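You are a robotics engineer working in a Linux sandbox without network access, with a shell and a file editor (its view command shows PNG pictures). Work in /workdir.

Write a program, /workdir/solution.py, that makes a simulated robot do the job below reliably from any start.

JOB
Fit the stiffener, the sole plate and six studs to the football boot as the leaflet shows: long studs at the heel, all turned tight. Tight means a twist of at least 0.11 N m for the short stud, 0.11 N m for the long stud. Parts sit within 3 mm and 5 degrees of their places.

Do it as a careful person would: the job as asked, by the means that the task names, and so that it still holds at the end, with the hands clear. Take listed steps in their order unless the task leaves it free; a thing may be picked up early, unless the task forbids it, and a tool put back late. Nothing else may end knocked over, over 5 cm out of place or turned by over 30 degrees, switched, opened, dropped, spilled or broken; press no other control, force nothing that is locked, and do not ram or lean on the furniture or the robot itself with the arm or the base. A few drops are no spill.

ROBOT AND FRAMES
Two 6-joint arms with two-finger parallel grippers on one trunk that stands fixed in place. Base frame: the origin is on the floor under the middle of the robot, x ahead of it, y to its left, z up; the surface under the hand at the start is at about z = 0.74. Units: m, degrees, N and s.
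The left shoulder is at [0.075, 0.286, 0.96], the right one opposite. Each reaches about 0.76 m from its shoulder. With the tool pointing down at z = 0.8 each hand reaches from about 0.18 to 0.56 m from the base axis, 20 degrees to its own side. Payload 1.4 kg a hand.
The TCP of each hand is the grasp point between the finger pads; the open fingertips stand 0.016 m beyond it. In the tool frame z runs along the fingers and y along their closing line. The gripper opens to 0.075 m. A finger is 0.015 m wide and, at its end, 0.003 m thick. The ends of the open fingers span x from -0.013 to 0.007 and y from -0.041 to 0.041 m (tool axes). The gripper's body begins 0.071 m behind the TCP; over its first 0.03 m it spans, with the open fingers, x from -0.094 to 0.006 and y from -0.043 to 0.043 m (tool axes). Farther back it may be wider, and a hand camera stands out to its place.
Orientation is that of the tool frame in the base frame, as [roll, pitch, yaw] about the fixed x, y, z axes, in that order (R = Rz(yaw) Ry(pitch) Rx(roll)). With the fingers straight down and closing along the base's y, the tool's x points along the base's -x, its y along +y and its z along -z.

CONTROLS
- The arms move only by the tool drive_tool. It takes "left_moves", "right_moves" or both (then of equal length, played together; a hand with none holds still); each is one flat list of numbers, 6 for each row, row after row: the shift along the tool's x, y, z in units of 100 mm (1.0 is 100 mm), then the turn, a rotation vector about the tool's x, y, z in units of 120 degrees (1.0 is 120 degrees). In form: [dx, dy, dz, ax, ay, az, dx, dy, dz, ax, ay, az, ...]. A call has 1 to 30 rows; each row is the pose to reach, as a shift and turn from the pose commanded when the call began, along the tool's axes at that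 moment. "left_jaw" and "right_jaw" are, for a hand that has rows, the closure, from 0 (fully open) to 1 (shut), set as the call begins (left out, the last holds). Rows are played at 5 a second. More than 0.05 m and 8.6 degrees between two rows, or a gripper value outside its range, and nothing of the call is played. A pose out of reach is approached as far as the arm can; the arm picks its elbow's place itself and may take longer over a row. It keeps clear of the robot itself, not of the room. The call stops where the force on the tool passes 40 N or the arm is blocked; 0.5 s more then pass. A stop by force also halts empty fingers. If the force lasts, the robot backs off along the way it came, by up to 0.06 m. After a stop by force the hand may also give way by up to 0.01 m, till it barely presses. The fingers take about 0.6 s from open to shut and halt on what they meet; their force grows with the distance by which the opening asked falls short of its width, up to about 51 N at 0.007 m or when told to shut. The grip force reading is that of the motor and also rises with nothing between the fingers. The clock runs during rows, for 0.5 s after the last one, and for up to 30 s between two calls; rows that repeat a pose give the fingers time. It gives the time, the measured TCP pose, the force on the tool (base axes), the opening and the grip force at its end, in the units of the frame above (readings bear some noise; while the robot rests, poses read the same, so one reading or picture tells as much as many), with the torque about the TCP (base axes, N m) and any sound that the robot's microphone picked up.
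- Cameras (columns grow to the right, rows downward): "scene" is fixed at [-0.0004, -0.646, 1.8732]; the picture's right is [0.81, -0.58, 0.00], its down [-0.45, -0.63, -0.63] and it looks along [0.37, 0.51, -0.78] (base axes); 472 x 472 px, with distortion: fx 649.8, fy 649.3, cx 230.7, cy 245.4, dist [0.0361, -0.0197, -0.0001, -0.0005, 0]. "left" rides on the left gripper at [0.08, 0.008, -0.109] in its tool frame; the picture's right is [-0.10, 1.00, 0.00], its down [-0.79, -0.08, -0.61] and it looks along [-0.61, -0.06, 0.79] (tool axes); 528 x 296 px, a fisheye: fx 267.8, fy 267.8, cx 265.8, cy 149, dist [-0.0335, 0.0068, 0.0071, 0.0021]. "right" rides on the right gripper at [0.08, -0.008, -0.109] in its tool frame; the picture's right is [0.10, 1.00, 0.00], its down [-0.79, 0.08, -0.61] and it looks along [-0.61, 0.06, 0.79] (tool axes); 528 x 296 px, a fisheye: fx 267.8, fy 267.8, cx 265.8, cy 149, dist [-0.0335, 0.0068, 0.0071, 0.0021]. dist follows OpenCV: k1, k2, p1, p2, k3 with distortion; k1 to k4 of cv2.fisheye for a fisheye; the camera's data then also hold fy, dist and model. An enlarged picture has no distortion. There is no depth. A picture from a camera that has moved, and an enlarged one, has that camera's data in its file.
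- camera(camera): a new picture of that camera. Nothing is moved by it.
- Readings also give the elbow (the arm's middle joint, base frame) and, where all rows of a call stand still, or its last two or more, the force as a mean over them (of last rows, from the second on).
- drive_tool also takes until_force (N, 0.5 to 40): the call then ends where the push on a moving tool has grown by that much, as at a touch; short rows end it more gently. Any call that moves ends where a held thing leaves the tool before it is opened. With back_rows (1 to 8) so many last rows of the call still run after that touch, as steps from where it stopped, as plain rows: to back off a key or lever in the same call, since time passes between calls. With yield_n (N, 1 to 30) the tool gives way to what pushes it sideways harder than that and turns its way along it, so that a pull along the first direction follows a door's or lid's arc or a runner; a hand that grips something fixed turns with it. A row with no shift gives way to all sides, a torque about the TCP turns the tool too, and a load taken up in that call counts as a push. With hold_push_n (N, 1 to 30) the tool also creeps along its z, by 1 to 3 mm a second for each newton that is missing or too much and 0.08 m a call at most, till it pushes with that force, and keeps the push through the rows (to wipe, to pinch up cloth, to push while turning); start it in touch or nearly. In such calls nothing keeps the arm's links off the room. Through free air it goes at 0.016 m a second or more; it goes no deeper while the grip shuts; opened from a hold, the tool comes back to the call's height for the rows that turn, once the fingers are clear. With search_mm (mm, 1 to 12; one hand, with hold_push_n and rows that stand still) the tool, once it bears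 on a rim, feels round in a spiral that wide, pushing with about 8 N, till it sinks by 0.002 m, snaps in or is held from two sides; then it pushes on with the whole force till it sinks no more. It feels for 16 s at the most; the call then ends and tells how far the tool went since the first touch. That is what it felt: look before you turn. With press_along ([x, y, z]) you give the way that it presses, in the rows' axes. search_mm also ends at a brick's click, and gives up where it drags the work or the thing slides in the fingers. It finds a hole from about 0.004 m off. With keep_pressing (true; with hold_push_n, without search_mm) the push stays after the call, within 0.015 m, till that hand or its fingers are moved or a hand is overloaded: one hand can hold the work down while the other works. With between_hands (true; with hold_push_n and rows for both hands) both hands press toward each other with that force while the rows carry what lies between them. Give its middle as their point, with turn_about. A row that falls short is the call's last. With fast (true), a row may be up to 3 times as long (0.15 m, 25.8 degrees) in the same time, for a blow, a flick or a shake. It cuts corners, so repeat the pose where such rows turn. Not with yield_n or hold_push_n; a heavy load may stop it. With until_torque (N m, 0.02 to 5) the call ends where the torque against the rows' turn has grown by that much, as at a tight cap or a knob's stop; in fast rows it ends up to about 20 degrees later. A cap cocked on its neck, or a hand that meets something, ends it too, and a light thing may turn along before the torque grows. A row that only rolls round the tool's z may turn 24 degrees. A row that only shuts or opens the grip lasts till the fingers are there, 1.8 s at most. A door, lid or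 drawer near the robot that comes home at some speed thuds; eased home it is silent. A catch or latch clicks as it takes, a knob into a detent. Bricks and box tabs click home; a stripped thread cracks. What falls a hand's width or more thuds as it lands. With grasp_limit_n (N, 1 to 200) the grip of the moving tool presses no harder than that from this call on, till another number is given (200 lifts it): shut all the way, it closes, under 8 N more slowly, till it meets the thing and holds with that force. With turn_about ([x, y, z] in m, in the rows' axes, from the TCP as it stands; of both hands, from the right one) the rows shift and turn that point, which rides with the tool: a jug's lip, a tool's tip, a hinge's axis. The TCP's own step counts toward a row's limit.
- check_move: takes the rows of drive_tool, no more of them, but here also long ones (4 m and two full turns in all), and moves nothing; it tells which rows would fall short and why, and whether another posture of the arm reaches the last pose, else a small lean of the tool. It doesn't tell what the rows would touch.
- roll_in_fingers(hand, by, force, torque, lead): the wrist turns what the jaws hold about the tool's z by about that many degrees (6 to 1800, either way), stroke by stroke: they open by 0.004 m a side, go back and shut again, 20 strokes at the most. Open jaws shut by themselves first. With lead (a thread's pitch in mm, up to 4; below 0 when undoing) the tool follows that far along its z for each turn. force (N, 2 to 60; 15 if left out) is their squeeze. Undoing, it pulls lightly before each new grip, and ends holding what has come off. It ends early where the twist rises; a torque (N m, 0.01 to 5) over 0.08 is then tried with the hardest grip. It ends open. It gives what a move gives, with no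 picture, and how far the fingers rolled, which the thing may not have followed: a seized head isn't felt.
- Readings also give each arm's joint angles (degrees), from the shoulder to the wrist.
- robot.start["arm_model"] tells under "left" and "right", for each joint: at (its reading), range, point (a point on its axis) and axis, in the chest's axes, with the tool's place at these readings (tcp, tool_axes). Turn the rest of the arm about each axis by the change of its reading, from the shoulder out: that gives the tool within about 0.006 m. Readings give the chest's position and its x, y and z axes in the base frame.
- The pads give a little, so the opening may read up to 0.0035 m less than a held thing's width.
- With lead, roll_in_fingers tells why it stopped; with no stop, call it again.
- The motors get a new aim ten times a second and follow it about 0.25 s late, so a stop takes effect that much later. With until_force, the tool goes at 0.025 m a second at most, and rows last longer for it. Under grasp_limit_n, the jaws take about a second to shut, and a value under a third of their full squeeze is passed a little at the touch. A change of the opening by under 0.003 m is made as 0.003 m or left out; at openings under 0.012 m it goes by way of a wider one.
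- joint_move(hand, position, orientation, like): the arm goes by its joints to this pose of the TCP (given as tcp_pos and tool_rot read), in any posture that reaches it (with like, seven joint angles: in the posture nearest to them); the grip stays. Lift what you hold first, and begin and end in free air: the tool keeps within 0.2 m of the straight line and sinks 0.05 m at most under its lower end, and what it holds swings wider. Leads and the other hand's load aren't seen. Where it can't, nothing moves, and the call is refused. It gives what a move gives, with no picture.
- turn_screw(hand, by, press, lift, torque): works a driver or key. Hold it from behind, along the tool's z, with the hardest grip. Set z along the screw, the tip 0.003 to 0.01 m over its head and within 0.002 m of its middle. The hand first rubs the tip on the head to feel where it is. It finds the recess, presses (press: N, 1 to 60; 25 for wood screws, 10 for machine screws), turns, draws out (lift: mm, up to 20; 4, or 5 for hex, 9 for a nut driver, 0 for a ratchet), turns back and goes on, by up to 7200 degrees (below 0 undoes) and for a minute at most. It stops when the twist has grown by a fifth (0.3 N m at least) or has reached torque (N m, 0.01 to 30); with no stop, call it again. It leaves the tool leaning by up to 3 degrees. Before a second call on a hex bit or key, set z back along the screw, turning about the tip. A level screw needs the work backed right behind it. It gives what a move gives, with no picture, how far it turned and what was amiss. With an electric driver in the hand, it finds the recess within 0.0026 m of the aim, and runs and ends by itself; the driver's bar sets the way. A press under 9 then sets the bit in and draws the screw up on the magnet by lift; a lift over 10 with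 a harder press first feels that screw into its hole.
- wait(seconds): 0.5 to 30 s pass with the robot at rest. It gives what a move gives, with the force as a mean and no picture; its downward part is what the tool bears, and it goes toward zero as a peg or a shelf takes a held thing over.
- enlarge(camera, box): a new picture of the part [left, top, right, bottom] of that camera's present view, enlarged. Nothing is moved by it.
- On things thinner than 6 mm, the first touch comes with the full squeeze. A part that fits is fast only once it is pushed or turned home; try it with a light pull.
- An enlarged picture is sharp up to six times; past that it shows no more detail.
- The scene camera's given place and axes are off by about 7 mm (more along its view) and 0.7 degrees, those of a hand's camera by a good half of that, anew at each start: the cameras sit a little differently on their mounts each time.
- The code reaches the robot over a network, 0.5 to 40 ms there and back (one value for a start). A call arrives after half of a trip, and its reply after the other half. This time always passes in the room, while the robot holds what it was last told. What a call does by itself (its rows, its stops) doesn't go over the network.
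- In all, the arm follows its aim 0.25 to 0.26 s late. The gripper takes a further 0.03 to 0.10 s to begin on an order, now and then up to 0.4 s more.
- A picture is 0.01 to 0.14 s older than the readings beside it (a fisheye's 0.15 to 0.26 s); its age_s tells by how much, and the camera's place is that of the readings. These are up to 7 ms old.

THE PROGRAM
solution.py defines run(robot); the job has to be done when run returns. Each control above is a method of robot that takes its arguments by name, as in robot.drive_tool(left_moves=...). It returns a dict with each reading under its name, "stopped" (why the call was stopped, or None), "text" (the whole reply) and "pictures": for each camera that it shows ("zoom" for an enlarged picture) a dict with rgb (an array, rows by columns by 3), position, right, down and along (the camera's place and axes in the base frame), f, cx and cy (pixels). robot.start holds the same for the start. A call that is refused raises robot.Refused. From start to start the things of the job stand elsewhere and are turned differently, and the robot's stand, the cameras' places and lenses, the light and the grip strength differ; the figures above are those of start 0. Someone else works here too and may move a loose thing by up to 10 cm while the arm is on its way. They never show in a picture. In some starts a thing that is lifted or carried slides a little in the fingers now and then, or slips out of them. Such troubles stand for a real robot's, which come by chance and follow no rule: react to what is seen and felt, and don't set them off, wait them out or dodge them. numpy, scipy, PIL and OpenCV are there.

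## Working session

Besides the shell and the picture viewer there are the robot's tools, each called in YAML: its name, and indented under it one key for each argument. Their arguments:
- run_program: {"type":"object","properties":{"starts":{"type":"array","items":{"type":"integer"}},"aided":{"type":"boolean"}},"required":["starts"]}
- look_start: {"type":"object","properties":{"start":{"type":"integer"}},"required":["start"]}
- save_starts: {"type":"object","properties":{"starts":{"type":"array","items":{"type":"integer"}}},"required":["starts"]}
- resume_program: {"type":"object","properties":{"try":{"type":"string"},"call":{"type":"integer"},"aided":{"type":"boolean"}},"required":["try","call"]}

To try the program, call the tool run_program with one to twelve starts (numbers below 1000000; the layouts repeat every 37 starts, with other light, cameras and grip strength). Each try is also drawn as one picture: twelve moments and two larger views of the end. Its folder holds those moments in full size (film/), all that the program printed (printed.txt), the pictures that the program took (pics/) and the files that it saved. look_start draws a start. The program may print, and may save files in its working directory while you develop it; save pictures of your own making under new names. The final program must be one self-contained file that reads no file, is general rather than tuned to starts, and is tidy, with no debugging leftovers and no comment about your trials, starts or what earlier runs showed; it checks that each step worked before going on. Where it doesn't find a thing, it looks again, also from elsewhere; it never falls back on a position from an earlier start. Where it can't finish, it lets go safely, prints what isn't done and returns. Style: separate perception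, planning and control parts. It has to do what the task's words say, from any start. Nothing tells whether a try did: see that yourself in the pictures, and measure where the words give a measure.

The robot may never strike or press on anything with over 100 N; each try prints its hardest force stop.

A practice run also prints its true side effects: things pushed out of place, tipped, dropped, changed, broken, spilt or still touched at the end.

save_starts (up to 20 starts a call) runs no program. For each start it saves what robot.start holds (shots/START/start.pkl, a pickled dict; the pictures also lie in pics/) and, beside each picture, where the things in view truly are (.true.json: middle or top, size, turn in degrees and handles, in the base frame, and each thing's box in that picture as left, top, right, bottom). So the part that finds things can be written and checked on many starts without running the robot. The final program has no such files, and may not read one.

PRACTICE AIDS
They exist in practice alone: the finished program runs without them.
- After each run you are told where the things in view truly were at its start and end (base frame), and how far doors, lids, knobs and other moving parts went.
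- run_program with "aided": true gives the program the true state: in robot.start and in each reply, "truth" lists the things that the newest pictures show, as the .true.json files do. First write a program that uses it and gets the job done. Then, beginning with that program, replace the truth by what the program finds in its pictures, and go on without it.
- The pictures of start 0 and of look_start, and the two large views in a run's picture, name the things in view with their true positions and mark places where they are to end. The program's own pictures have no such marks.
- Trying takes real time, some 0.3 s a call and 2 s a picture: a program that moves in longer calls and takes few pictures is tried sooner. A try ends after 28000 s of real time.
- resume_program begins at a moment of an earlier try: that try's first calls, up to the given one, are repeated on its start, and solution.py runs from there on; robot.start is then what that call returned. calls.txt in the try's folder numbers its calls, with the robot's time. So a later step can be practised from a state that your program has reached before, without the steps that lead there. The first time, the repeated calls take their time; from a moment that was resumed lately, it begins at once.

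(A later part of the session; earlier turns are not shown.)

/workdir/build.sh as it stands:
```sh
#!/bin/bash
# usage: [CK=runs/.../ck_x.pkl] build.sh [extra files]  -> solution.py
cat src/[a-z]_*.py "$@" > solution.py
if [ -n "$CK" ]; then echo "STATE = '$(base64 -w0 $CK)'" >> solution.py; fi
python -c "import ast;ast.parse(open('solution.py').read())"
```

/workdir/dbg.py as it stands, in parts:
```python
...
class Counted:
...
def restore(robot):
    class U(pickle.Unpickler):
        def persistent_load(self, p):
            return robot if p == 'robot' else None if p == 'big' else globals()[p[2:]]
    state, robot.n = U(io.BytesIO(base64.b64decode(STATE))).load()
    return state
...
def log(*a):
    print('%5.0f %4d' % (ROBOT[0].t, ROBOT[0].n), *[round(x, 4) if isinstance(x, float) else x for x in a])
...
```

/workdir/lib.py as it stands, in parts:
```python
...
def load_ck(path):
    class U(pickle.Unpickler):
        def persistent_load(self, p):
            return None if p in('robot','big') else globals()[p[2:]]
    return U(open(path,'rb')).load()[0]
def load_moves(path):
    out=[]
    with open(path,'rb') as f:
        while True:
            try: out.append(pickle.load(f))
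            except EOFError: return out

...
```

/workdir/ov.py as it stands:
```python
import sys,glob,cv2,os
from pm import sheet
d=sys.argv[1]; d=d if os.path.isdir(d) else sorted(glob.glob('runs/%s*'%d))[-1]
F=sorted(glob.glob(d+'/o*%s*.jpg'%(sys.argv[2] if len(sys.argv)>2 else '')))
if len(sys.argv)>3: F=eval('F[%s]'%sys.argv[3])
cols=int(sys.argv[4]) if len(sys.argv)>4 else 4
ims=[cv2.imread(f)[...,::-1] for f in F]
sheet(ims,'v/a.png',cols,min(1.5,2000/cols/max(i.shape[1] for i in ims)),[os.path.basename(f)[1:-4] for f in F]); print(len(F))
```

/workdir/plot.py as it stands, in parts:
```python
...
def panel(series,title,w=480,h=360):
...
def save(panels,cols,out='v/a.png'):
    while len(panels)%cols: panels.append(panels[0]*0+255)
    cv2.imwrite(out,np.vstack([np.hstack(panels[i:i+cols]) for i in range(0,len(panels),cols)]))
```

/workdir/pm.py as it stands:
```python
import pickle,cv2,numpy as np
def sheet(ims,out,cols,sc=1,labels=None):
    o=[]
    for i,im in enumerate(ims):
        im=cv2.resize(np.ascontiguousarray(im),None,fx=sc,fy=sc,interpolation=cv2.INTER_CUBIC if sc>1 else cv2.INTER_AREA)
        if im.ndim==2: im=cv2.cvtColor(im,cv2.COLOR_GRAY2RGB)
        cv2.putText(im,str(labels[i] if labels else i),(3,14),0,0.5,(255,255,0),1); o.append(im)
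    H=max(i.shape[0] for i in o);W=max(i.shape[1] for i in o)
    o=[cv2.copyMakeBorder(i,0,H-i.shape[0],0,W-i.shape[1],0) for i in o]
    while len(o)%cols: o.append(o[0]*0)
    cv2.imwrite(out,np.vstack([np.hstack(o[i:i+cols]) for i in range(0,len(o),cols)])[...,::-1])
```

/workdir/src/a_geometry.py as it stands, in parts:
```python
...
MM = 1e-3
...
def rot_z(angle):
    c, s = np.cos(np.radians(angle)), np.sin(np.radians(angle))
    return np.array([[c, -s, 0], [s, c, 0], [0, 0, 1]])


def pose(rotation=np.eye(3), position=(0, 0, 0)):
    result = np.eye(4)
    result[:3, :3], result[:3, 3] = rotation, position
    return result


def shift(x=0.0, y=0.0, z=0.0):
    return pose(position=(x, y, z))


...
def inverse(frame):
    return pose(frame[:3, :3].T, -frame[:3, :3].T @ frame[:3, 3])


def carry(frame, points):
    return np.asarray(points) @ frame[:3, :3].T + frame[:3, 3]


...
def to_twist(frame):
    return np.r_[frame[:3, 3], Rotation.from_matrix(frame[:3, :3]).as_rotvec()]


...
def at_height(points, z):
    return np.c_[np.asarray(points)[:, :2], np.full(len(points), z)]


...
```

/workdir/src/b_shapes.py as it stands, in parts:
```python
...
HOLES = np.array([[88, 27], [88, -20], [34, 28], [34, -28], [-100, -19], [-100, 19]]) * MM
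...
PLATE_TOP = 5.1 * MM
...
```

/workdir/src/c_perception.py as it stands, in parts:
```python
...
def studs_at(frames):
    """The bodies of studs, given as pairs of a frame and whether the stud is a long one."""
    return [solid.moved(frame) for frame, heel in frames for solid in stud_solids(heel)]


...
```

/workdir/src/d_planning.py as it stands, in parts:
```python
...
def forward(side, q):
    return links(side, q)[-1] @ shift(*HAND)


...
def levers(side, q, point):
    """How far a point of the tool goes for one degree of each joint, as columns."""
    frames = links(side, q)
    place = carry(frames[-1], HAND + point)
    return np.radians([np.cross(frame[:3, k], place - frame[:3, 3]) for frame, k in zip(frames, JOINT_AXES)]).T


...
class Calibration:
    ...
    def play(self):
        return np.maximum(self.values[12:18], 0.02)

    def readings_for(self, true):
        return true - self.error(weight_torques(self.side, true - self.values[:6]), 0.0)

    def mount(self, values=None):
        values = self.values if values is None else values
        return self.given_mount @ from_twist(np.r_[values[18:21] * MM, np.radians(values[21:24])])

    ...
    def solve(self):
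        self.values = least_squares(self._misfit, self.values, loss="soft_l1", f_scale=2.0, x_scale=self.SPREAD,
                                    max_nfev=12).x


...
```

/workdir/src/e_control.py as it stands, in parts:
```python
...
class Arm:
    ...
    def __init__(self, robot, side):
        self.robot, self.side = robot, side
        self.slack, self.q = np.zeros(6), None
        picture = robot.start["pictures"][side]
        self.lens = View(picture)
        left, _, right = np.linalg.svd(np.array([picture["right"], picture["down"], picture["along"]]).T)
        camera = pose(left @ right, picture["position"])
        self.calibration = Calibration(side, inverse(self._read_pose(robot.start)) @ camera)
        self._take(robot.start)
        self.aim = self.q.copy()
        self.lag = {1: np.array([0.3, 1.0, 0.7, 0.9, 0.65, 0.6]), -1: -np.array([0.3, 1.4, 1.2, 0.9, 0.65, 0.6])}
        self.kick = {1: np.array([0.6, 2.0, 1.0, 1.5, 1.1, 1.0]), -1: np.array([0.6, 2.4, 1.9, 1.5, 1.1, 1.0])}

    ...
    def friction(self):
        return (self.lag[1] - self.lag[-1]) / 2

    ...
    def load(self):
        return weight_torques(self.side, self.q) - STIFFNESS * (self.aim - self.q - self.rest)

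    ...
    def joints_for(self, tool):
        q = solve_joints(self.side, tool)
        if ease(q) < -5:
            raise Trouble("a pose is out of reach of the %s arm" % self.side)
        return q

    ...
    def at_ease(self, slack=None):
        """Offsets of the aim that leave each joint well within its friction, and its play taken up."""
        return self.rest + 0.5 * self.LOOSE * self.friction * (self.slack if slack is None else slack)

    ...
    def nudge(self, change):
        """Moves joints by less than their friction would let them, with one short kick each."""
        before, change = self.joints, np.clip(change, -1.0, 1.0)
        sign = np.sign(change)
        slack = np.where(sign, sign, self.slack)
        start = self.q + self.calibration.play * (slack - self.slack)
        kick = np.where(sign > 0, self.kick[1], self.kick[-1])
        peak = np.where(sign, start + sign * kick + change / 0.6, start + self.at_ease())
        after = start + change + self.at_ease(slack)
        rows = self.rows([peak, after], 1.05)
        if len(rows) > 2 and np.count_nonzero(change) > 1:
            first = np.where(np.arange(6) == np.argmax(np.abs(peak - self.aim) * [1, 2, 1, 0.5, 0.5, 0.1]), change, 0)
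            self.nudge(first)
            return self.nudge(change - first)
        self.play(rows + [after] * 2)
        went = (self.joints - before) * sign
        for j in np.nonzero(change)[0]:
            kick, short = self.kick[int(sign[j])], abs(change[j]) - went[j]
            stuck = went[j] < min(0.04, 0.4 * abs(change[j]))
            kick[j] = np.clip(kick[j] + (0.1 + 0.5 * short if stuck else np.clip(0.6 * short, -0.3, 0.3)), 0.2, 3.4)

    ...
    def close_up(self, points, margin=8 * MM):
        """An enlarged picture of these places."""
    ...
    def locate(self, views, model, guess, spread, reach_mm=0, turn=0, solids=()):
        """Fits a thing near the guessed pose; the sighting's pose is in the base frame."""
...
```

resume_program:
  try: "runs/020_start1"
  call: 241
  aided: true

```text
start 1: the program ran to its end; ended at 311 s after 56 calls; force stops 0; side effects: boot stud1 is still touched; picture: runs/021_start1/film.png
truly, at the start (base frame, m): stiffener middle [0.495, 0.224, 0.746], turned -111.0 degrees; sole plate middle [0.362, 0.278, 0.746], turned -75.0 degrees; short stud middle [0.51, -0.268, 0.763], turned -97.0 degrees; short stud middle [0.499, -0.367, 0.763], turned -97.0 degrees; short stud middle [0.56, -0.274, 0.763], turned -97.0 degrees; short stud middle [0.554, -0.323, 0.763], turned -97.0 degrees; long stud middle [0.505, -0.317, 0.765], turned -97.0 degrees; long stud middle [0.548, -0.373, 0.765], turned -97.0 degrees
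truly, at the end (base frame, m): stiffener middle [0.531, 0.031, 0.869], turned -90.0 degrees; sole plate middle [0.531, 0.0, 0.871], turned -90.0 degrees; short stud middle [0.51, -0.268, 0.763], turned -97.0 degrees; short stud middle [0.556, -0.085, 0.885], turned -60.0 degrees; short stud middle [0.56, -0.274, 0.763], turned -97.0 degrees; short stud middle [0.554, -0.323, 0.763], turned -97.0 degrees; long stud middle [0.504, -0.317, 0.765], turned -97.0 degrees; long stud middle [0.548, -0.373, 0.765], turned -97.0 degrees; leaflet middle [0.81, -0.075, 0.873], turned -101.0 degrees; stud block middle [0.529, -0.32, 0.749], turned -97.0 degrees
  250  244   o001 r spot stud block [ 542.61 -314.83  736.51] yaw 83.7 tilt 1.0 1.00 133
  250  245 stock {0: True, 1: False, 2: False, 3: True, 4: False, 5: False}
  254  247   o002 r stud block [ 543.82 -314.67  735.34] yaw 83.6 tilt 0.6 0.71 301
  254  248   o003 r hex [ 512.94 -361.49  753.67] yaw 113.6 tilt 0.6 0.00 0
  258  251   o004 r stud block [ 543.84 -314.89  734.89] yaw 83.6 tilt 0.6 0.87 336
  258  251 approach (-0.0 1.3 8.1 | 0.0 0.0 0.2) 39.7906
  271  262   o005 r stud block [ 544.22 -313.88  734.52] yaw 84.0 tilt 0.5 0.90 331
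  271  262 approach (-0.7 -0.5 0.3 | 0.0 0.0 0.2) 39.6061
  274  265   o006 r stud block [ 543.81 -316.22  734.68] yaw 83.5 tilt 0.5 0.87 313
  274  265 approach (0.7 2.2 0.1 | 0.0 0.0 0.3) 39.8494
  282  272   o007 r stud block [ 544.07 -315.08  734.38] yaw 83.8 tilt 0.5 0.89 330
  282  272 approach (-0.5 -1.0 0.4 | 0.0 0.0 -0.0) 39.619
  298  283 gap 0.0132
  300  284 [ 7.88  0.63 17.85] yaw 66.3 tilt 139.7 [([0.51, -0.268, 0.763], -97.0, 0), ([0.498, -0.368, 0.802], -96.0, 0), ([0.56, -0.274, 0.763], -97.0, 0), ([0.554, -0.323, 0.763], -97.0, 0)]
  300  285   o008 r held [ 512.8  -362.67  792.53] yaw 112.0 tilt 0.7 0.85 35
  300  285 (-0.4 0.8 0.4 | 0.0 0.3 -1.9)
  305  287 watcher [0.46 0.19 0.99] -69.9644 48.0199
  305  289   o010 l boot [530.13   0.99 862.32] yaw -89.6 tilt 0.5 0.94 301
  310  293   o012 r boot [543.51   6.32 860.55] yaw -89.8 tilt 0.4 0.85 293
  310  294   o013 r held [569.37 -79.31 876.12] yaw 150.8 tilt 0.6 0.91 40
  310  294 (-2.2 -1.6 10.3 | 0.6 0.1 -119.5) (-2.2 0.1 9.3 | 0.0 0.0 -120.2)
  310  296   o015 l boot [530.09   1.09 862.38] yaw -89.6 tilt 0.5 0.90 273
  310  297   o016 l held [557.77 -86.29 877.11] yaw 150.1 tilt 1.3 1.00 30
  310  297 (-0.4 0.0 9.3 | 1.4 1.0 -120.3) (-2.2 0.1 9.3 | 0.0 0.0 -120.2)
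CHECKPOINT hover 297
```

```bash
cd /workdir && python ov.py 021 "" "1:17" 4
```

```text
15
```

View /workdir/v/a.png

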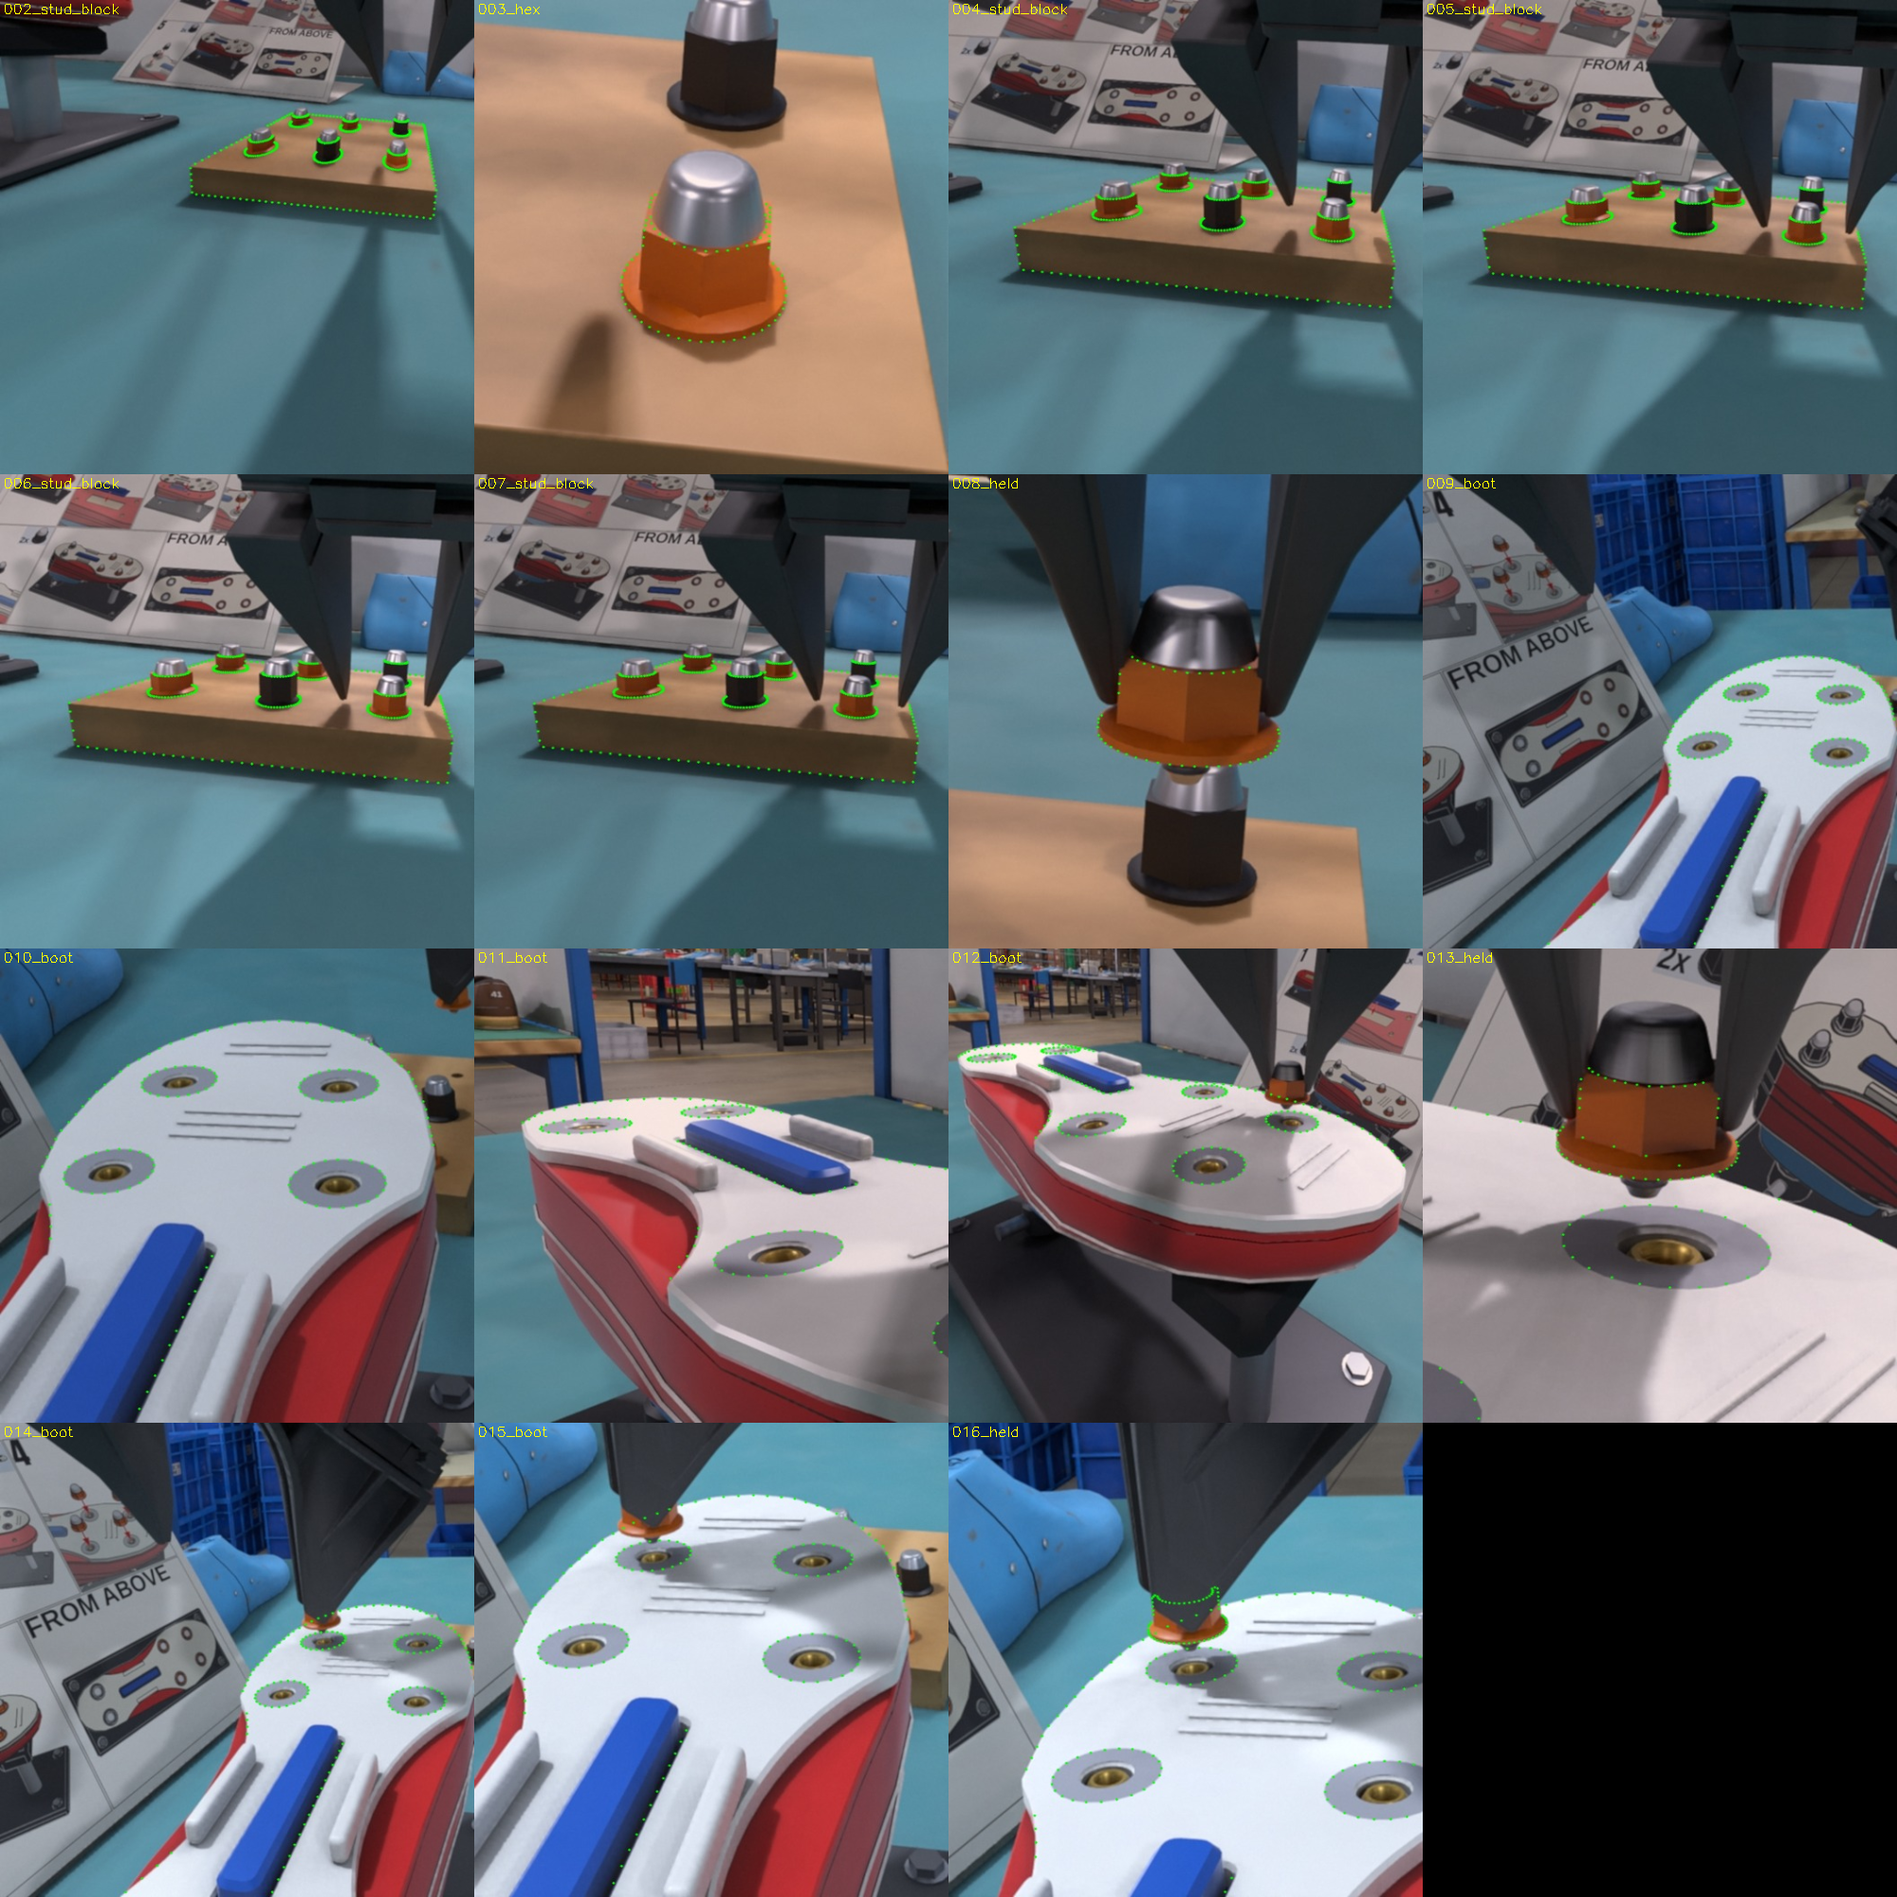

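```bash
cd /workdir && cat > t2.py <<'EOF'
from lib import *
from plot import *
R=pickle.load(open('runs/018_start1/rec.pkl','rb'))
job=load_ck('runs/019_start1/ck_cal.pkl'); cal=job.right.calibration
P=[]
q0=R[0]['q']
for j in (0,3,4,1,2):
    r=[x for x in R if x['j']==j]
    aim=np.array([x['aim'][j] for x in r]); q=np.array([x['q'][j] for x in r])
    # true joint motion from vision
    T0=r[0]['seen']; tv=[]
    F=lambda qq: forward('right',qq)@cal.mount()
    B=F(r[0]['q'])@T0
    for x in r:
        def res(d):
            qq=x['q'].copy(); qq[j]+=d[0]
            return np.linalg.cholesky(x['info']).T@to_twist(inverse(x['seen'])@inverse(F(qq))@B)
        tv.append(least_squares(res,[0.]).x[0])
    P.append(panel([(aim,q)],'j%d q vs aim'%j)); P.append(panel([(q,np.array(tv))],'j%d link-q vs q'%j))
save(P,4)
EOF
python t2.py; python - <<'EOF'
import sys; sys.path.insert(0,'/workdir')
import os; os.chdir('/workdir')
from lib import *
M=load_moves('runs/021_start1/moves.pkl')
for m in M[3:36]:
    print(m['side'][0],len(m['aims']),'peak-q0',m['aims'][0]-m['q0'],'end-q0',m['aims'][-1]-m['q0'],'dq',m['q']-m['q0'])
EOF
```

```text
r 5 peak-q0 [-0.56  2.8   0.22 -1.85  0.55 -0.48] end-q0 [-0.56  4.58  1.43 -4.98  0.4  -0.33] dq [-0.15  3.82  0.54 -3.68  0.02 -0.09]
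r 4 peak-q0 [-0.86  3.67 -0.08 -3.17  0.29 -0.35] end-q0 [-0.32  0.79 -0.08 -1.1   0.29 -0.35] dq [-0.23  1.59  0.02 -1.28  0.09 -0.  ]
r 4 peak-q0 [ 0.95 -2.82 -0.08 -0.1   0.29 -0.35] end-q0 [ 0.33 -0.47 -0.08 -0.1   0.29 -0.35] dq [ 0.25 -0.65 -0.03 -0.02  0.02  0.  ]
r 4 peak-q0 [ 0.86  2.46 -0.08 -0.1   0.29 -0.31] end-q0 [ 0.1   0.27 -0.08 -0.1   0.29 -0.31] dq [ 0.13  0.45  0.02  0.01 -0.03 -0.01]
r 4 peak-q0 [-0.88 -0.21 -0.08 -0.1   0.24 -0.35] end-q0 [-0.47 -0.21 -0.08 -0.1   0.24 -0.35] dq [-0.21  0.11 -0.05 -0.04 -0.   -0.1 ]
r 4 peak-q0 [-0.85 -2.37 -0.08  1.75  0.24 -0.35] end-q0 [-0.28 -0.36 -0.08  0.07  0.24 -0.35] dq [ 0.05 -0.29  0.02  0.32 -0.08  0.  ]
r 4 peak-q0 [-1.06  2.   -0.08 -1.65  0.08 -0.31] end-q0 [-0.33 -0.   -0.08 -0.33  0.08 -0.31] dq [-0.25  0.07  0.04 -0.18  0.02  0.  ]
r 4 peak-q0 [ 1.12  1.94 -0.08 -0.1   0.11 -0.28] end-q0 [ 0.38 -0.1  -0.08 -0.1   0.11 -0.28] dq [ 0.27  0.03 -0.   -0.01  0.09 -0.  ]
r 4 peak-q0 [ 1.01  2.03 -0.08 -0.1   0.28 -0.3 ] end-q0 [ 0.13 -0.13 -0.08 -0.1   0.28 -0.3 ] dq [ 0.19  0.15 -0.    0.   -0.   -0.  ]
r 4 peak-q0 [-1.17 -2.21 -0.08 -0.1   0.27 -0.31] end-q0 [-0.51 -0.33 -0.08 -0.1   0.27 -0.31] dq [-0.14 -0.16 -0.02 -0.01 -0.11 -0.  ]
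r 4 peak-q0 [-1.26  2.02 -0.08 -0.1   0.06 -0.34] end-q0 [-0.4  -0.09 -0.08 -0.1   0.06 -0.34] dq [-0.18  0.09 -0.01 -0.01  0.01  0.  ]
r 4 peak-q0 [ 1.13  2.05 -0.08 -1.78  0.07 -0.32] end-q0 [ 0.33 -0.08 -0.08 -0.37  0.07 -0.32] dq [ 0.23  0.17 -0.01 -0.31  0.11  0.  ]
r 4 peak-q0 [ 1.11 -2.12 -0.08 -0.1   0.28 -0.3 ] end-q0 [ 0.14 -0.3  -0.08 -0.1   0.28 -0.3 ] dq [ 0.11 -0.11  0.07 -0.06  0.    0.  ]
r 4 peak-q0 [-1.64 -0.21 -0.08  1.8   0.28 -0.29] end-q0 [-0.67 -0.21 -0.08  0.15  0.28 -0.29] dq [-0.8  -0.01 -0.03  0.38  0.   -0.  ]
r 4 peak-q0 [ 1.67 -0.21 -0.08 -0.1   0.28 -0.29] end-q0 [ 0.57 -0.21 -0.08 -0.1   0.28 -0.29] dq [ 0.84  0.02 -0.01 -0.01 -0.12 -0.01]
r 4 peak-q0 [-1.59 -0.21 -0.08 -0.1   0.05 -0.34] end-q0 [-0.75 -0.21 -0.08 -0.1   0.05 -0.34] dq [-0.62  0.02  0.01  0.    0.03  0.01]
r 4 peak-q0 [-0.17 -2.09 -0.08 -0.1   0.11 -0.28] end-q0 [-0.17 -0.3  -0.08 -0.1   0.11 -0.28] dq [-0.04 -0.1  -0.03 -0.02 -0.01 -0.  ]
r 4 peak-q0 [ 1.1  -0.21 -0.08 -0.1   0.09 -0.31] end-q0 [ 0.35 -0.21 -0.08 -0.1   0.09 -0.31] dq [ 0.4   0.   -0.01 -0.   -0.   -0.  ]
r 4 peak-q0 [-1.08 -0.21 -0.08 -0.1   0.08 -0.31] end-q0 [-0.47 -0.21 -0.08 -0.1   0.08 -0.31] dq [-0.31  0.    0.02  0.01 -0.   -0.  ]
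r 4 peak-q0 [ 1.11  2.06 -0.08 -1.7   0.08 -0.31] end-q0 [ 0.38 -0.05 -0.08 -0.35  0.08 -0.31] dq [ 0.28  0.31 -0.02 -0.41  0.09 -0.  ]
r 4 peak-q0 [ 1.01 -2.28 -0.08  1.68  0.25 -0.33] end-q0 [ 0.13 -0.42 -0.08  0.13  0.25 -0.33] dq [ 0.24 -0.03  0.01  0.01  0.02  0.  ]
r 4 peak-q0 [-1.24 -2.4  -0.08  1.86  0.28 -0.3 ] end-q0 [-0.56 -0.37 -0.08  0.12  0.28 -0.3 ] dq [-0.42 -0.06  0.01  0.1  -0.01 -0.  ]
r 4 peak-q0 [-0.17 -2.35 -0.08 -0.1   0.27 -0.31] end-q0 [-0.17 -0.31 -0.08 -0.1   0.27 -0.31] dq [-0.01 -0.27 -0.01  0.   -0.   -0.  ]
r 4 peak-q0 [-0.17  2.05 -0.08 -0.1   0.26 -0.32] end-q0 [-0.17  0.01 -0.08 -0.1   0.26 -0.32] dq [0.06 0.01 0.01 0.   0.02 0.01]
r 4 peak-q0 [-0.12  2.21 -0.08 -0.1   0.29 -0.28] end-q0 [-0.12 -0.   -0.08 -0.1   0.29 -0.28] dq [-0.05  0.24  0.04  0.02 -0.02 -0.  ]
r 4 peak-q0 [-0.17 -2.24 -0.08 -0.1   0.25 -0.32] end-q0 [-0.17 -0.32 -0.08 -0.1   0.25 -0.32] dq [-0.06 -0.13 -0.    0.    0.01  0.  ]
r 4 peak-q0 [ 1.12  1.98 -0.08 -0.1   0.28 -0.29] end-q0 [ 0.36 -0.12 -0.08 -0.1   0.28 -0.29] dq [ 0.28  0.07 -0.02 -0.02 -0.01 -0.  ]
r 4 peak-q0 [ 0.99 -0.21 -0.08 -0.1   0.27 -0.3 ] end-q0 [ 0.1  -0.21 -0.08 -0.1   0.27 -0.3 ] dq [ 0.15 -0.02  0.01  0.01 -0.02 -0.  ]
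r 4 peak-q0 [-1.11 -0.21 -0.08 -0.1   0.23 -0.34] end-q0 [-0.49 -0.21 -0.08 -0.1   0.23 -0.34] dq [-0.37 -0.02  0.    0.    0.01  0.  ]
r 6 peak-q0 [-0.12 -0.19 -0.08 -0.1   0.22 -0.34] end-q0 [-0.12 -0.19 -0.08 -0.1   0.22 -0.34] dq [-0.02  0.01 -0.01 -0.   -0.01 -0.2 ]
r 8 peak-q0 [-0.13 -1.59 -0.55  1.38  0.23 -0.24] end-q0 [-0.16 -7.72 -2.44  8.91  0.23 -0.34] dq [ 0.01 -6.43 -1.58  8.12  0.   -0.1 ]
l 16 peak-q0 [-2.42  0.59  0.47 -2.71 -1.21  2.76] end-q0 [-35.15  23.18  -9.12 -40.24 -35.6   39.45] dq [-34.76  22.16  -8.   -39.46 -34.82  39.2 ]
l 3 peak-q0 [-0.09  0.02 -0.24 -0.19 -0.37  0.29] end-q0 [-0.09  0.02 -0.24 -0.19 -0.37  0.29] dq [ 0.07 -0.11  0.05  0.05  0.02 -0.  ]
```

View /workdir/v/a.png

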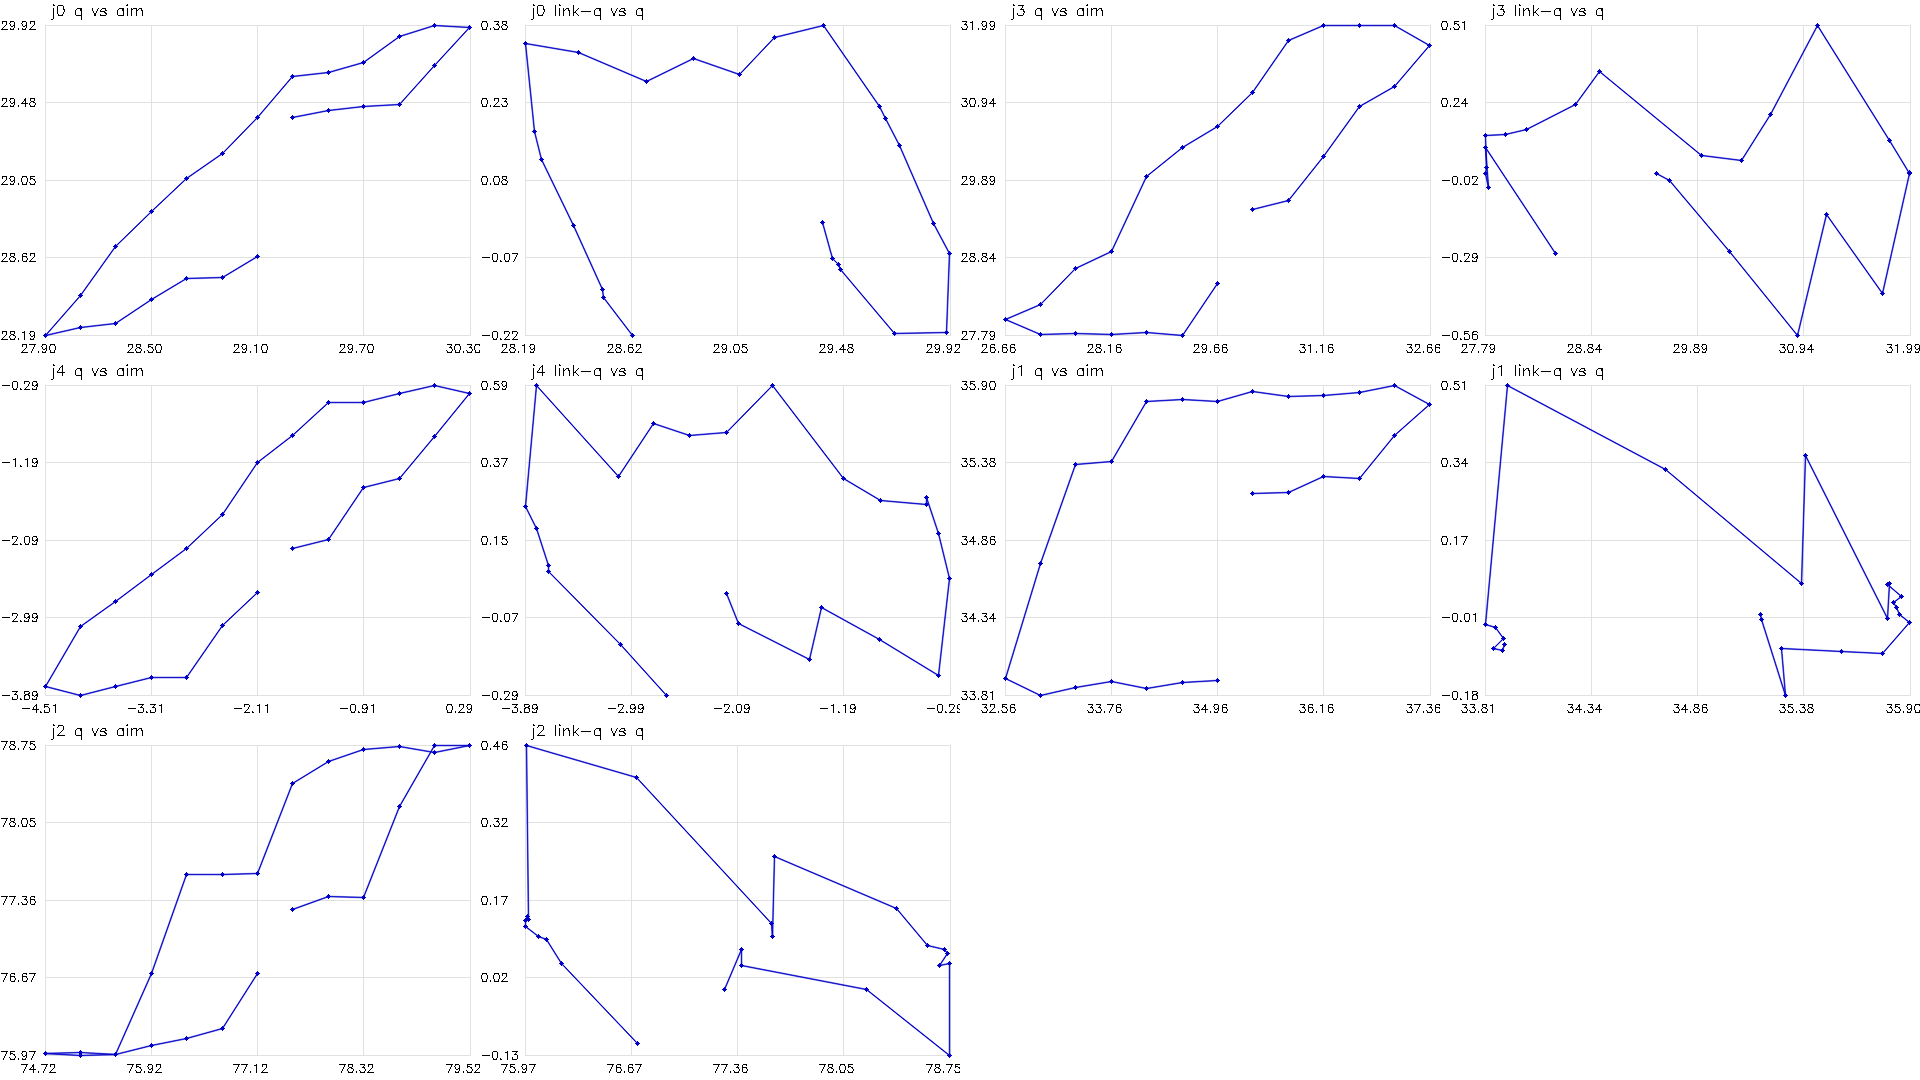

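```bash
cd /workdir && cat > exp9.py <<'EOF'

def run(robot):
    robot = Counted(robot); job = restore(robot); a, l = job.right, job.left
    seat = shift(*HOLES[0], PLATE_TOP); held = job.held
    goal = a.boot @ seat @ shift(z=.012) @ pose(rot_z(-120)) @ inverse(held)
    want = a.joints_for(goal)
    def cycle(aim, back, n_down):
        up = np.eye(6)[1] * -(2.8 + 2.4)
        rows = a.rows([a.aim + up, aim + up + back]) ; rows += [aim + up + back]
        rows += list(np.linspace(aim + up + back, aim + up, 3)[1:])
        rows += list(np.linspace(aim + up, aim, n_down + 1)[1:]) + [aim] * 3
        a.play(rows)
    def look():
        views = [a.close_up(carry(a.boot, at_height(HOLES[:4], PLATE_TOP)), 14 * MM)]
        s = a.locate(views, plate_model, a.boot, (2, 2, 2, .5, .5, .5), 3, 0, studs_at([(a.tool @ held, False)]))
        return carry(inverse(s.pose @ seat) @ a.tool @ held, [0, 0, 0]) * 1e3
    for name, back, n_down in (('A', np.array([-1.6, 0, 3.2, -4.0, 3.2, -3.0]), 4), ('B', np.array([-1.6, 0, 0, -4.0, 0, 0]), 6)):
        aim = a.calibration.readings_for(want) + a.rest - np.sign(back) * a.friction + np.eye(6)[1] * a.friction[1]
        for k in range(8):
            cycle(aim, back, n_down)
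            log(name, k, 'dq', a.joints - want, 'tip', carry(inverse(a.boot @ seat) @ a.tool @ held, [0, 0, 0]) * 1e3, 'vision', look())
            if k in (0, 3, 4, 5): 
                if name == 'A': aim = aim + want - a.joints
                else:
                    J = levers('right', a.joints, held[:3, 3])[:, [0, 1, 3]]
                    aim = aim.copy(); aim[[0, 1, 3]] += np.linalg.solve(J, (goal @ held - a.tool @ held)[:3, 3])
EOF
CK=runs/021_start1/ck_hover.pkl ./build.sh dbg.py exp9.py
```

```text
(no output)
```

resume_program:
  try: "runs/021_start1"
  call: 297
  aided: true

```text
start 1: the program ran to its end; ended at 365 s after 32 calls; force stops 0; side effects: boot stud1 is still touched; picture: runs/022_start1/film.png
truly, at the start (base frame, m): stiffener middle [0.495, 0.224, 0.746], turned -111.0 degrees; sole plate middle [0.362, 0.278, 0.746], turned -75.0 degrees; short stud middle [0.51, -0.268, 0.763], turned -97.0 degrees; short stud middle [0.499, -0.367, 0.763], turned -97.0 degrees; short stud middle [0.56, -0.274, 0.763], turned -97.0 degrees; short stud middle [0.554, -0.323, 0.763], turned -97.0 degrees; long stud middle [0.505, -0.317, 0.765], turned -97.0 degrees; long stud middle [0.548, -0.373, 0.765], turned -97.0 degrees
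truly, at the end (base frame, m): stiffener middle [0.531, 0.031, 0.869], turned -90.0 degrees; sole plate middle [0.531, 0.0, 0.871], turned -90.0 degrees; short stud middle [0.51, -0.268, 0.763], turned -97.0 degrees; short stud middle [0.557, -0.089, 0.889], turned -60.0 degrees; short stud middle [0.56, -0.274, 0.763], turned -97.0 degrees; short stud middle [0.554, -0.323, 0.763], turned -97.0 degrees; long stud middle [0.504, -0.317, 0.765], turned -97.0 degrees; long stud middle [0.548, -0.373, 0.765], turned -97.0 degrees; leaflet middle [0.81, -0.075, 0.873], turned -101.0 degrees; stud block middle [0.529, -0.32, 0.749], turned -97.0 degrees
  314  299 A 0 dq [-0.26 -0.35  0.08  0.22 -0.16  0.15] tip [ 2.93  0.37 14.22] vision [ 4.17  0.36 14.66]
  317  301 A 1 dq [-0.04  0.22 -0.17  0.23 -0.17 -0.05] tip [ 1.07  0.05 10.54] vision [ 0.64 -0.53 10.83]
  320  303 A 2 dq [-0.04  0.   -0.16 -0.14 -0.06 -0.05] tip [ 0.1   1.53 13.32] vision [-0.78  1.02 13.86]
  324  305 A 3 dq [-0.05  0.12 -0.23  0.14  0.04 -0.05] tip [ 0.2   0.56 12.11] vision [-0.24 -0.28 12.47]
  327  307 A 4 dq [ 0.01 -0.11  0.16 -0.26  0.03 -0.06] tip [-0.3   0.31 12.58] vision [-0.8  -0.1  13.12]
  330  309 A 5 dq [ 0.    0.1  -0.01 -0.06  0.03 -0.03] tip [-0.15  0.06 11.21] vision [-0.05 -0.22 11.49]
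  333  311 A 6 dq [ 0.01 -0.07 -0.36  0.21  0.03  0.19] tip [-0.69  0.82 14.53] vision [-0.3   0.51 15.15]
  336  313 A 7 dq [ 0.02  0.21 -0.06  0.38  0.04  0.04] tip [ 0.25 -1.57  9.62] vision [-0.12 -2.38 10.  ]
  340  315 B 0 dq [-0.03 -0.28 -0.    0.14  0.01 -0.01] tip [ 0.34 -0.03 14.3 ] vision [ 2.41  0.69 14.7 ]
  344  317 B 1 dq [-0.06  0.06 -0.05  0.05  0.01 -0.01] tip [ 0.53  0.18 11.66] vision [ 2.6   0.79 12.14]
  347  319 B 2 dq [-0.05 -0.19  0.01 -0.15  0.01 -0.01] tip [ 0.12  0.98 14.09] vision [ 1.36  1.27 14.53]
  351  321 B 3 dq [-0.07  0.09 -0.05  0.1   0.01 -0.01] tip [ 0.74  0.02 11.32] vision [ 2.51  0.14 11.61]
  354  323 B 4 dq [-0.08 -0.17 -0.02  0.18  0.01 -0.01] tip [ 0.8  -0.06 13.36] vision [ 2.33  0.33 13.69]
  358  325 B 5 dq [-0.07  0.27 -0.06 -0.05  0.01 -0.01] tip [ 0.62  0.37 10.  ] vision [ 1.63  0.6  10.6 ]
  362  327 B 6 dq [-0.01  0.04 -0.05  0.04  0.01 -0.01] tip [ 0.06  0.04 11.83] vision [-0.01 -0.34 12.39]
  365  329 B 7 dq [-0.01 -0.03 -0.04  0.04  0.01 -0.01] tip [ 0.01  0.12 12.45] vision [-0.36 -0.42 13.16]
```

```bash
cd /workdir && python - <<'EOF'
def sub(f,a,b,n=1):
    s=open(f).read(); assert a in s,(f,a); open(f,'w').write(s.replace(a,b) if n==0 else s.replace(a,b,n))
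sub('src/e_control.py','''        """Moves joints by less than their friction would let them, with one short kick each."""''','''        """Moves joints by less than their friction would let them, with one short kick each.

        The base is drawn along slowly instead, as the heavy arm would coast on through its play.
        """''')
sub('src/e_control.py','''        after = start + change + self.at_ease(slack)
        rows = self.rows([peak, after], 1.05)
''','''        after = start + change + self.at_ease(slack)
        drawn = np.linspace(self.q[0] + 0.6 * sign[0] * kick[0], start[0] + change[0] + sign[0] * kick[0],
                            2 + int(abs(start[0] + change[0] - self.q[0]) / 0.12)) if sign[0] else []
        peak[0] = after[0] = drawn[0] if sign[0] else self.aim[0]
        rows = self.rows([peak, after], 1.05)
''')
sub('src/e_control.py','''        self.play(rows + [after] * 2)
''','''        if sign[0]:
            rows += [np.r_[base, after[1:]] for base in [*drawn[1:], drawn[-1], drawn[-1]]]
            after[0] = drawn[-1] - 0.4 * sign[0] * kick[0]
        self.play(rows + [after] * 2)
''')
sub('src/e_control.py','''            kick[j] = np.clip(kick[j] + (0.1 + 0.5 * short if stuck else np.clip(0.6 * short, -0.3, 0.3)), 0.2, 3.4)''','''            kick[j] = np.clip(kick[j] + (0.1 * (j > 0) + 0.5 * short if stuck else np.clip(0.5 * short, -0.3, 0.3)),
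                              0.1, 3.4)''')
sub('src/e_control.py','np.array([0.6, 2.0, 1.0, 1.5, 1.1, 1.0]), -1: np.array([0.6, 2.4,','np.array([0.3, 2.0, 1.0, 1.5, 1.1, 1.0]), -1: np.array([0.3, 2.4,')
EOF
cat > exp9.py <<'EOF'

def run(robot):
    robot = Counted(robot); job = restore(robot); a, l = job.right, job.left
    for arm in (a, l): arm.kick[1][0] = arm.kick[-1][0] = .3
    seat = shift(*HOLES[0], PLATE_TOP); held = job.held
    def look():
        views = [a.close_up(carry(a.boot, at_height(HOLES[:4], PLATE_TOP)), 14 * MM)]
        s = a.locate(views, plate_model, a.boot, (2, 2, 2, .5, .5, .5), 3, 0, studs_at([(a.tool @ held, False)]))
        return carry(inverse(s.pose @ seat) @ a.tool @ held, [0, 0, 0]) * 1e3
    def model(): return carry(inverse(a.boot @ seat) @ a.tool @ held, [0, 0, 0]) * 1e3
    v, m = look(), model()
    J = (inverse(a.boot)[:3, :3] @ levers('right', a.joints, held[:3, 3])) * 1e3
    log(J)
    for j, steps in ((0, (.1, .1, .1, .1, -.1, -.1, -.1, .2, -.2, .1, -.1, -.3, .1, .1)), (3, (.2, .2, -.2, -.2, -.2, .4, -.4, .1, .1, -.1, -.1)), (1, (.1, .1, -.1, -.1, .2, -.2, -.2, .2))):
        for d in steps:
            q = a.q.copy()
            a.nudge(np.eye(6)[j] * d)
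            v2, m2 = look(), model()
            log(j, d, 'dq', a.q - q, 'asked', J[:, j] * d, 'model', m2 - m, 'vision', v2 - v, 'kick %.2f' % a.kick[int(np.sign(d))][j])
            v, m = v2, m2
EOF
CK=runs/021_start1/ck_hover.pkl ./build.sh dbg.py exp9.py
```

```text
(no output)
```

resume_program:
  try: "runs/021_start1"
  call: 297

```text
start 1: the program ran to its end; ended at 369 s after 67 calls; force stops 0; side effects: boot stud1 is still touched; picture: runs/023_start1/film.png
truly, at the start (base frame, m): stiffener middle [0.495, 0.224, 0.746], turned -111.0 degrees; sole plate middle [0.362, 0.278, 0.746], turned -75.0 degrees; short stud middle [0.51, -0.268, 0.763], turned -97.0 degrees; short stud middle [0.499, -0.367, 0.763], turned -97.0 degrees; short stud middle [0.56, -0.274, 0.763], turned -97.0 degrees; short stud middle [0.554, -0.323, 0.763], turned -97.0 degrees; long stud middle [0.505, -0.317, 0.765], turned -97.0 degrees; long stud middle [0.548, -0.373, 0.765], turned -97.0 degrees
truly, at the end (base frame, m): stiffener middle [0.531, 0.031, 0.869], turned -90.0 degrees; sole plate middle [0.531, 0.0, 0.871], turned -90.0 degrees; short stud middle [0.51, -0.268, 0.763], turned -97.0 degrees; short stud middle [0.554, -0.086, 0.882], turned -60.0 degrees; short stud middle [0.56, -0.274, 0.763], turned -97.0 degrees; short stud middle [0.554, -0.323, 0.763], turned -97.0 degrees; long stud middle [0.504, -0.317, 0.765], turned -97.0 degrees; long stud middle [0.548, -0.373, 0.765], turned -97.0 degrees; leaflet middle [0.81, -0.075, 0.873], turned -101.0 degrees; stud block middle [0.529, -0.32, 0.749], turned -97.0 degrees
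45
  346  332 3 -0.2 dq [-0.   -0.02  0.03 -0.06 -0.    0.  ] asked [-0.3   0.75  0.44] model [ 0.01 -0.02  0.02] vision [-0.04  0.11  0.08] kick 1.40
  348  334 3 -0.2 dq [ 0.01 -0.03  0.04 -0.14  0.   -0.  ] asked [-0.3   0.75  0.44] model [-0.16  0.36  0.29] vision [-0.17  0.45  0.25] kick 1.43
  349  336 3 -0.2 dq [-0.    0.03 -0.02 -0.13 -0.   -0.  ] asked [-0.3   0.75  0.44] model [-0.2   0.5   0.18] vision [-0.15  0.27  0.16] kick 1.47
  351  338 3 0.4 dq [ 0.   -0.01 -0.07  0.63  0.    0.  ] asked [ 0.6  -1.49 -0.88] model [ 0.77 -1.9  -0.8 ] vision [ 0.84 -1.96 -1.12] kick 1.35
  352  340 3 -0.4 dq [ 0.    0.04  0.   -0.41 -0.   -0.  ] asked [-0.6   1.49  0.88] model [-0.54  1.34  0.45] vision [-0.65  1.45  0.83] kick 1.48
  354  342 3 0.1 dq [ 0.   -0.07  0.11 -0.1   0.    0.  ] asked [ 0.15 -0.37 -0.22] model [-0.04 -0.02  0.1 ] vision [ 0. -0.  0.] kick 1.56
  355  344 3 0.1 dq [-0.01 -0.   -0.04  0.4  -0.   -0.  ] asked [ 0.15 -0.37 -0.22] model [ 0.52 -1.26 -0.61] vision [ 0.52 -1.19 -0.69] kick 1.42
  356  346 3 -0.1 dq [-0.01 -0.01  0.01 -0.08 -0.   -0.  ] asked [-0.15  0.37  0.22] model [-0.05  0.16  0.16] vision [-0.16  0.3   0.15] kick 1.51
  358  348 3 -0.1 dq [ 0.01  0.02 -0.04 -0.15  0.    0.  ] asked [-0.15  0.37  0.22] model [-0.31  0.71  0.4 ] vision [-0.22  0.62  0.38] kick 1.48
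  359  350 1 0.1 dq [-0.01  0.11  0.01  0.   -0.   -0.  ] asked [ 0.06 -0.14 -0.94] model [ 0.09 -0.16 -0.96] vision [ 0.04 -0.15 -0.92] kick 1.85
  360  352 1 0.1 dq [ 0.01 -0.02  0.06 -0.03  0.   -0.  ] asked [ 0.06 -0.14 -0.94] model [ 0.05 -0.15 -0.17] vision [ 0.02 -0.04 -0.22] kick 2.01
  362  354 1 -0.1 dq [-0.    0.03 -0.05  0.03 -0.    0.  ] asked [-0.06  0.14  0.94] model [-0.05  0.15 -0.03] vision [-0. -0. -0.] kick 2.22
  363  356 1 -0.1 dq [-0.01 -0.03  0.05 -0.03 -0.   -0.  ] asked [-0.06  0.14  0.94] model [ 0.05 -0.1   0.01] vision [-0.01  0.01 -0.  ] kick 2.36
  365  358 1 0.2 dq [ 0.01  0.12 -0.01 -0.05  0.   -0.  ] asked [ 0.11 -0.27 -1.87] model [-0.05  0.1  -0.74] vision [ 0.07 -0.11 -0.72] kick 2.06
  366  360 1 -0.2 dq [ 0.03 -0.26 -0.02  0.09  0.01  0.01] asked [-0.11  0.27  1.87] model [-0.2   0.14  2.23] vision [-0.18  0.34  2.13] kick 2.34
  368  362 1 -0.2 dq [-0.01 -0.06  0.03 -0.04 -0.   -0.  ] asked [-0.11  0.27  1.87] model [ 0.03 -0.01  0.36] vision [-0.    0.05  0.44] kick 2.41
  369  364 1 0.2 dq [-0.01  0.32 -0.   -0.01 -0.   -0.  ] asked [ 0.11 -0.27 -1.87] model [ 0.18 -0.42 -2.85] vision [ 0.19 -0.43 -2.95] kick 2.01
```

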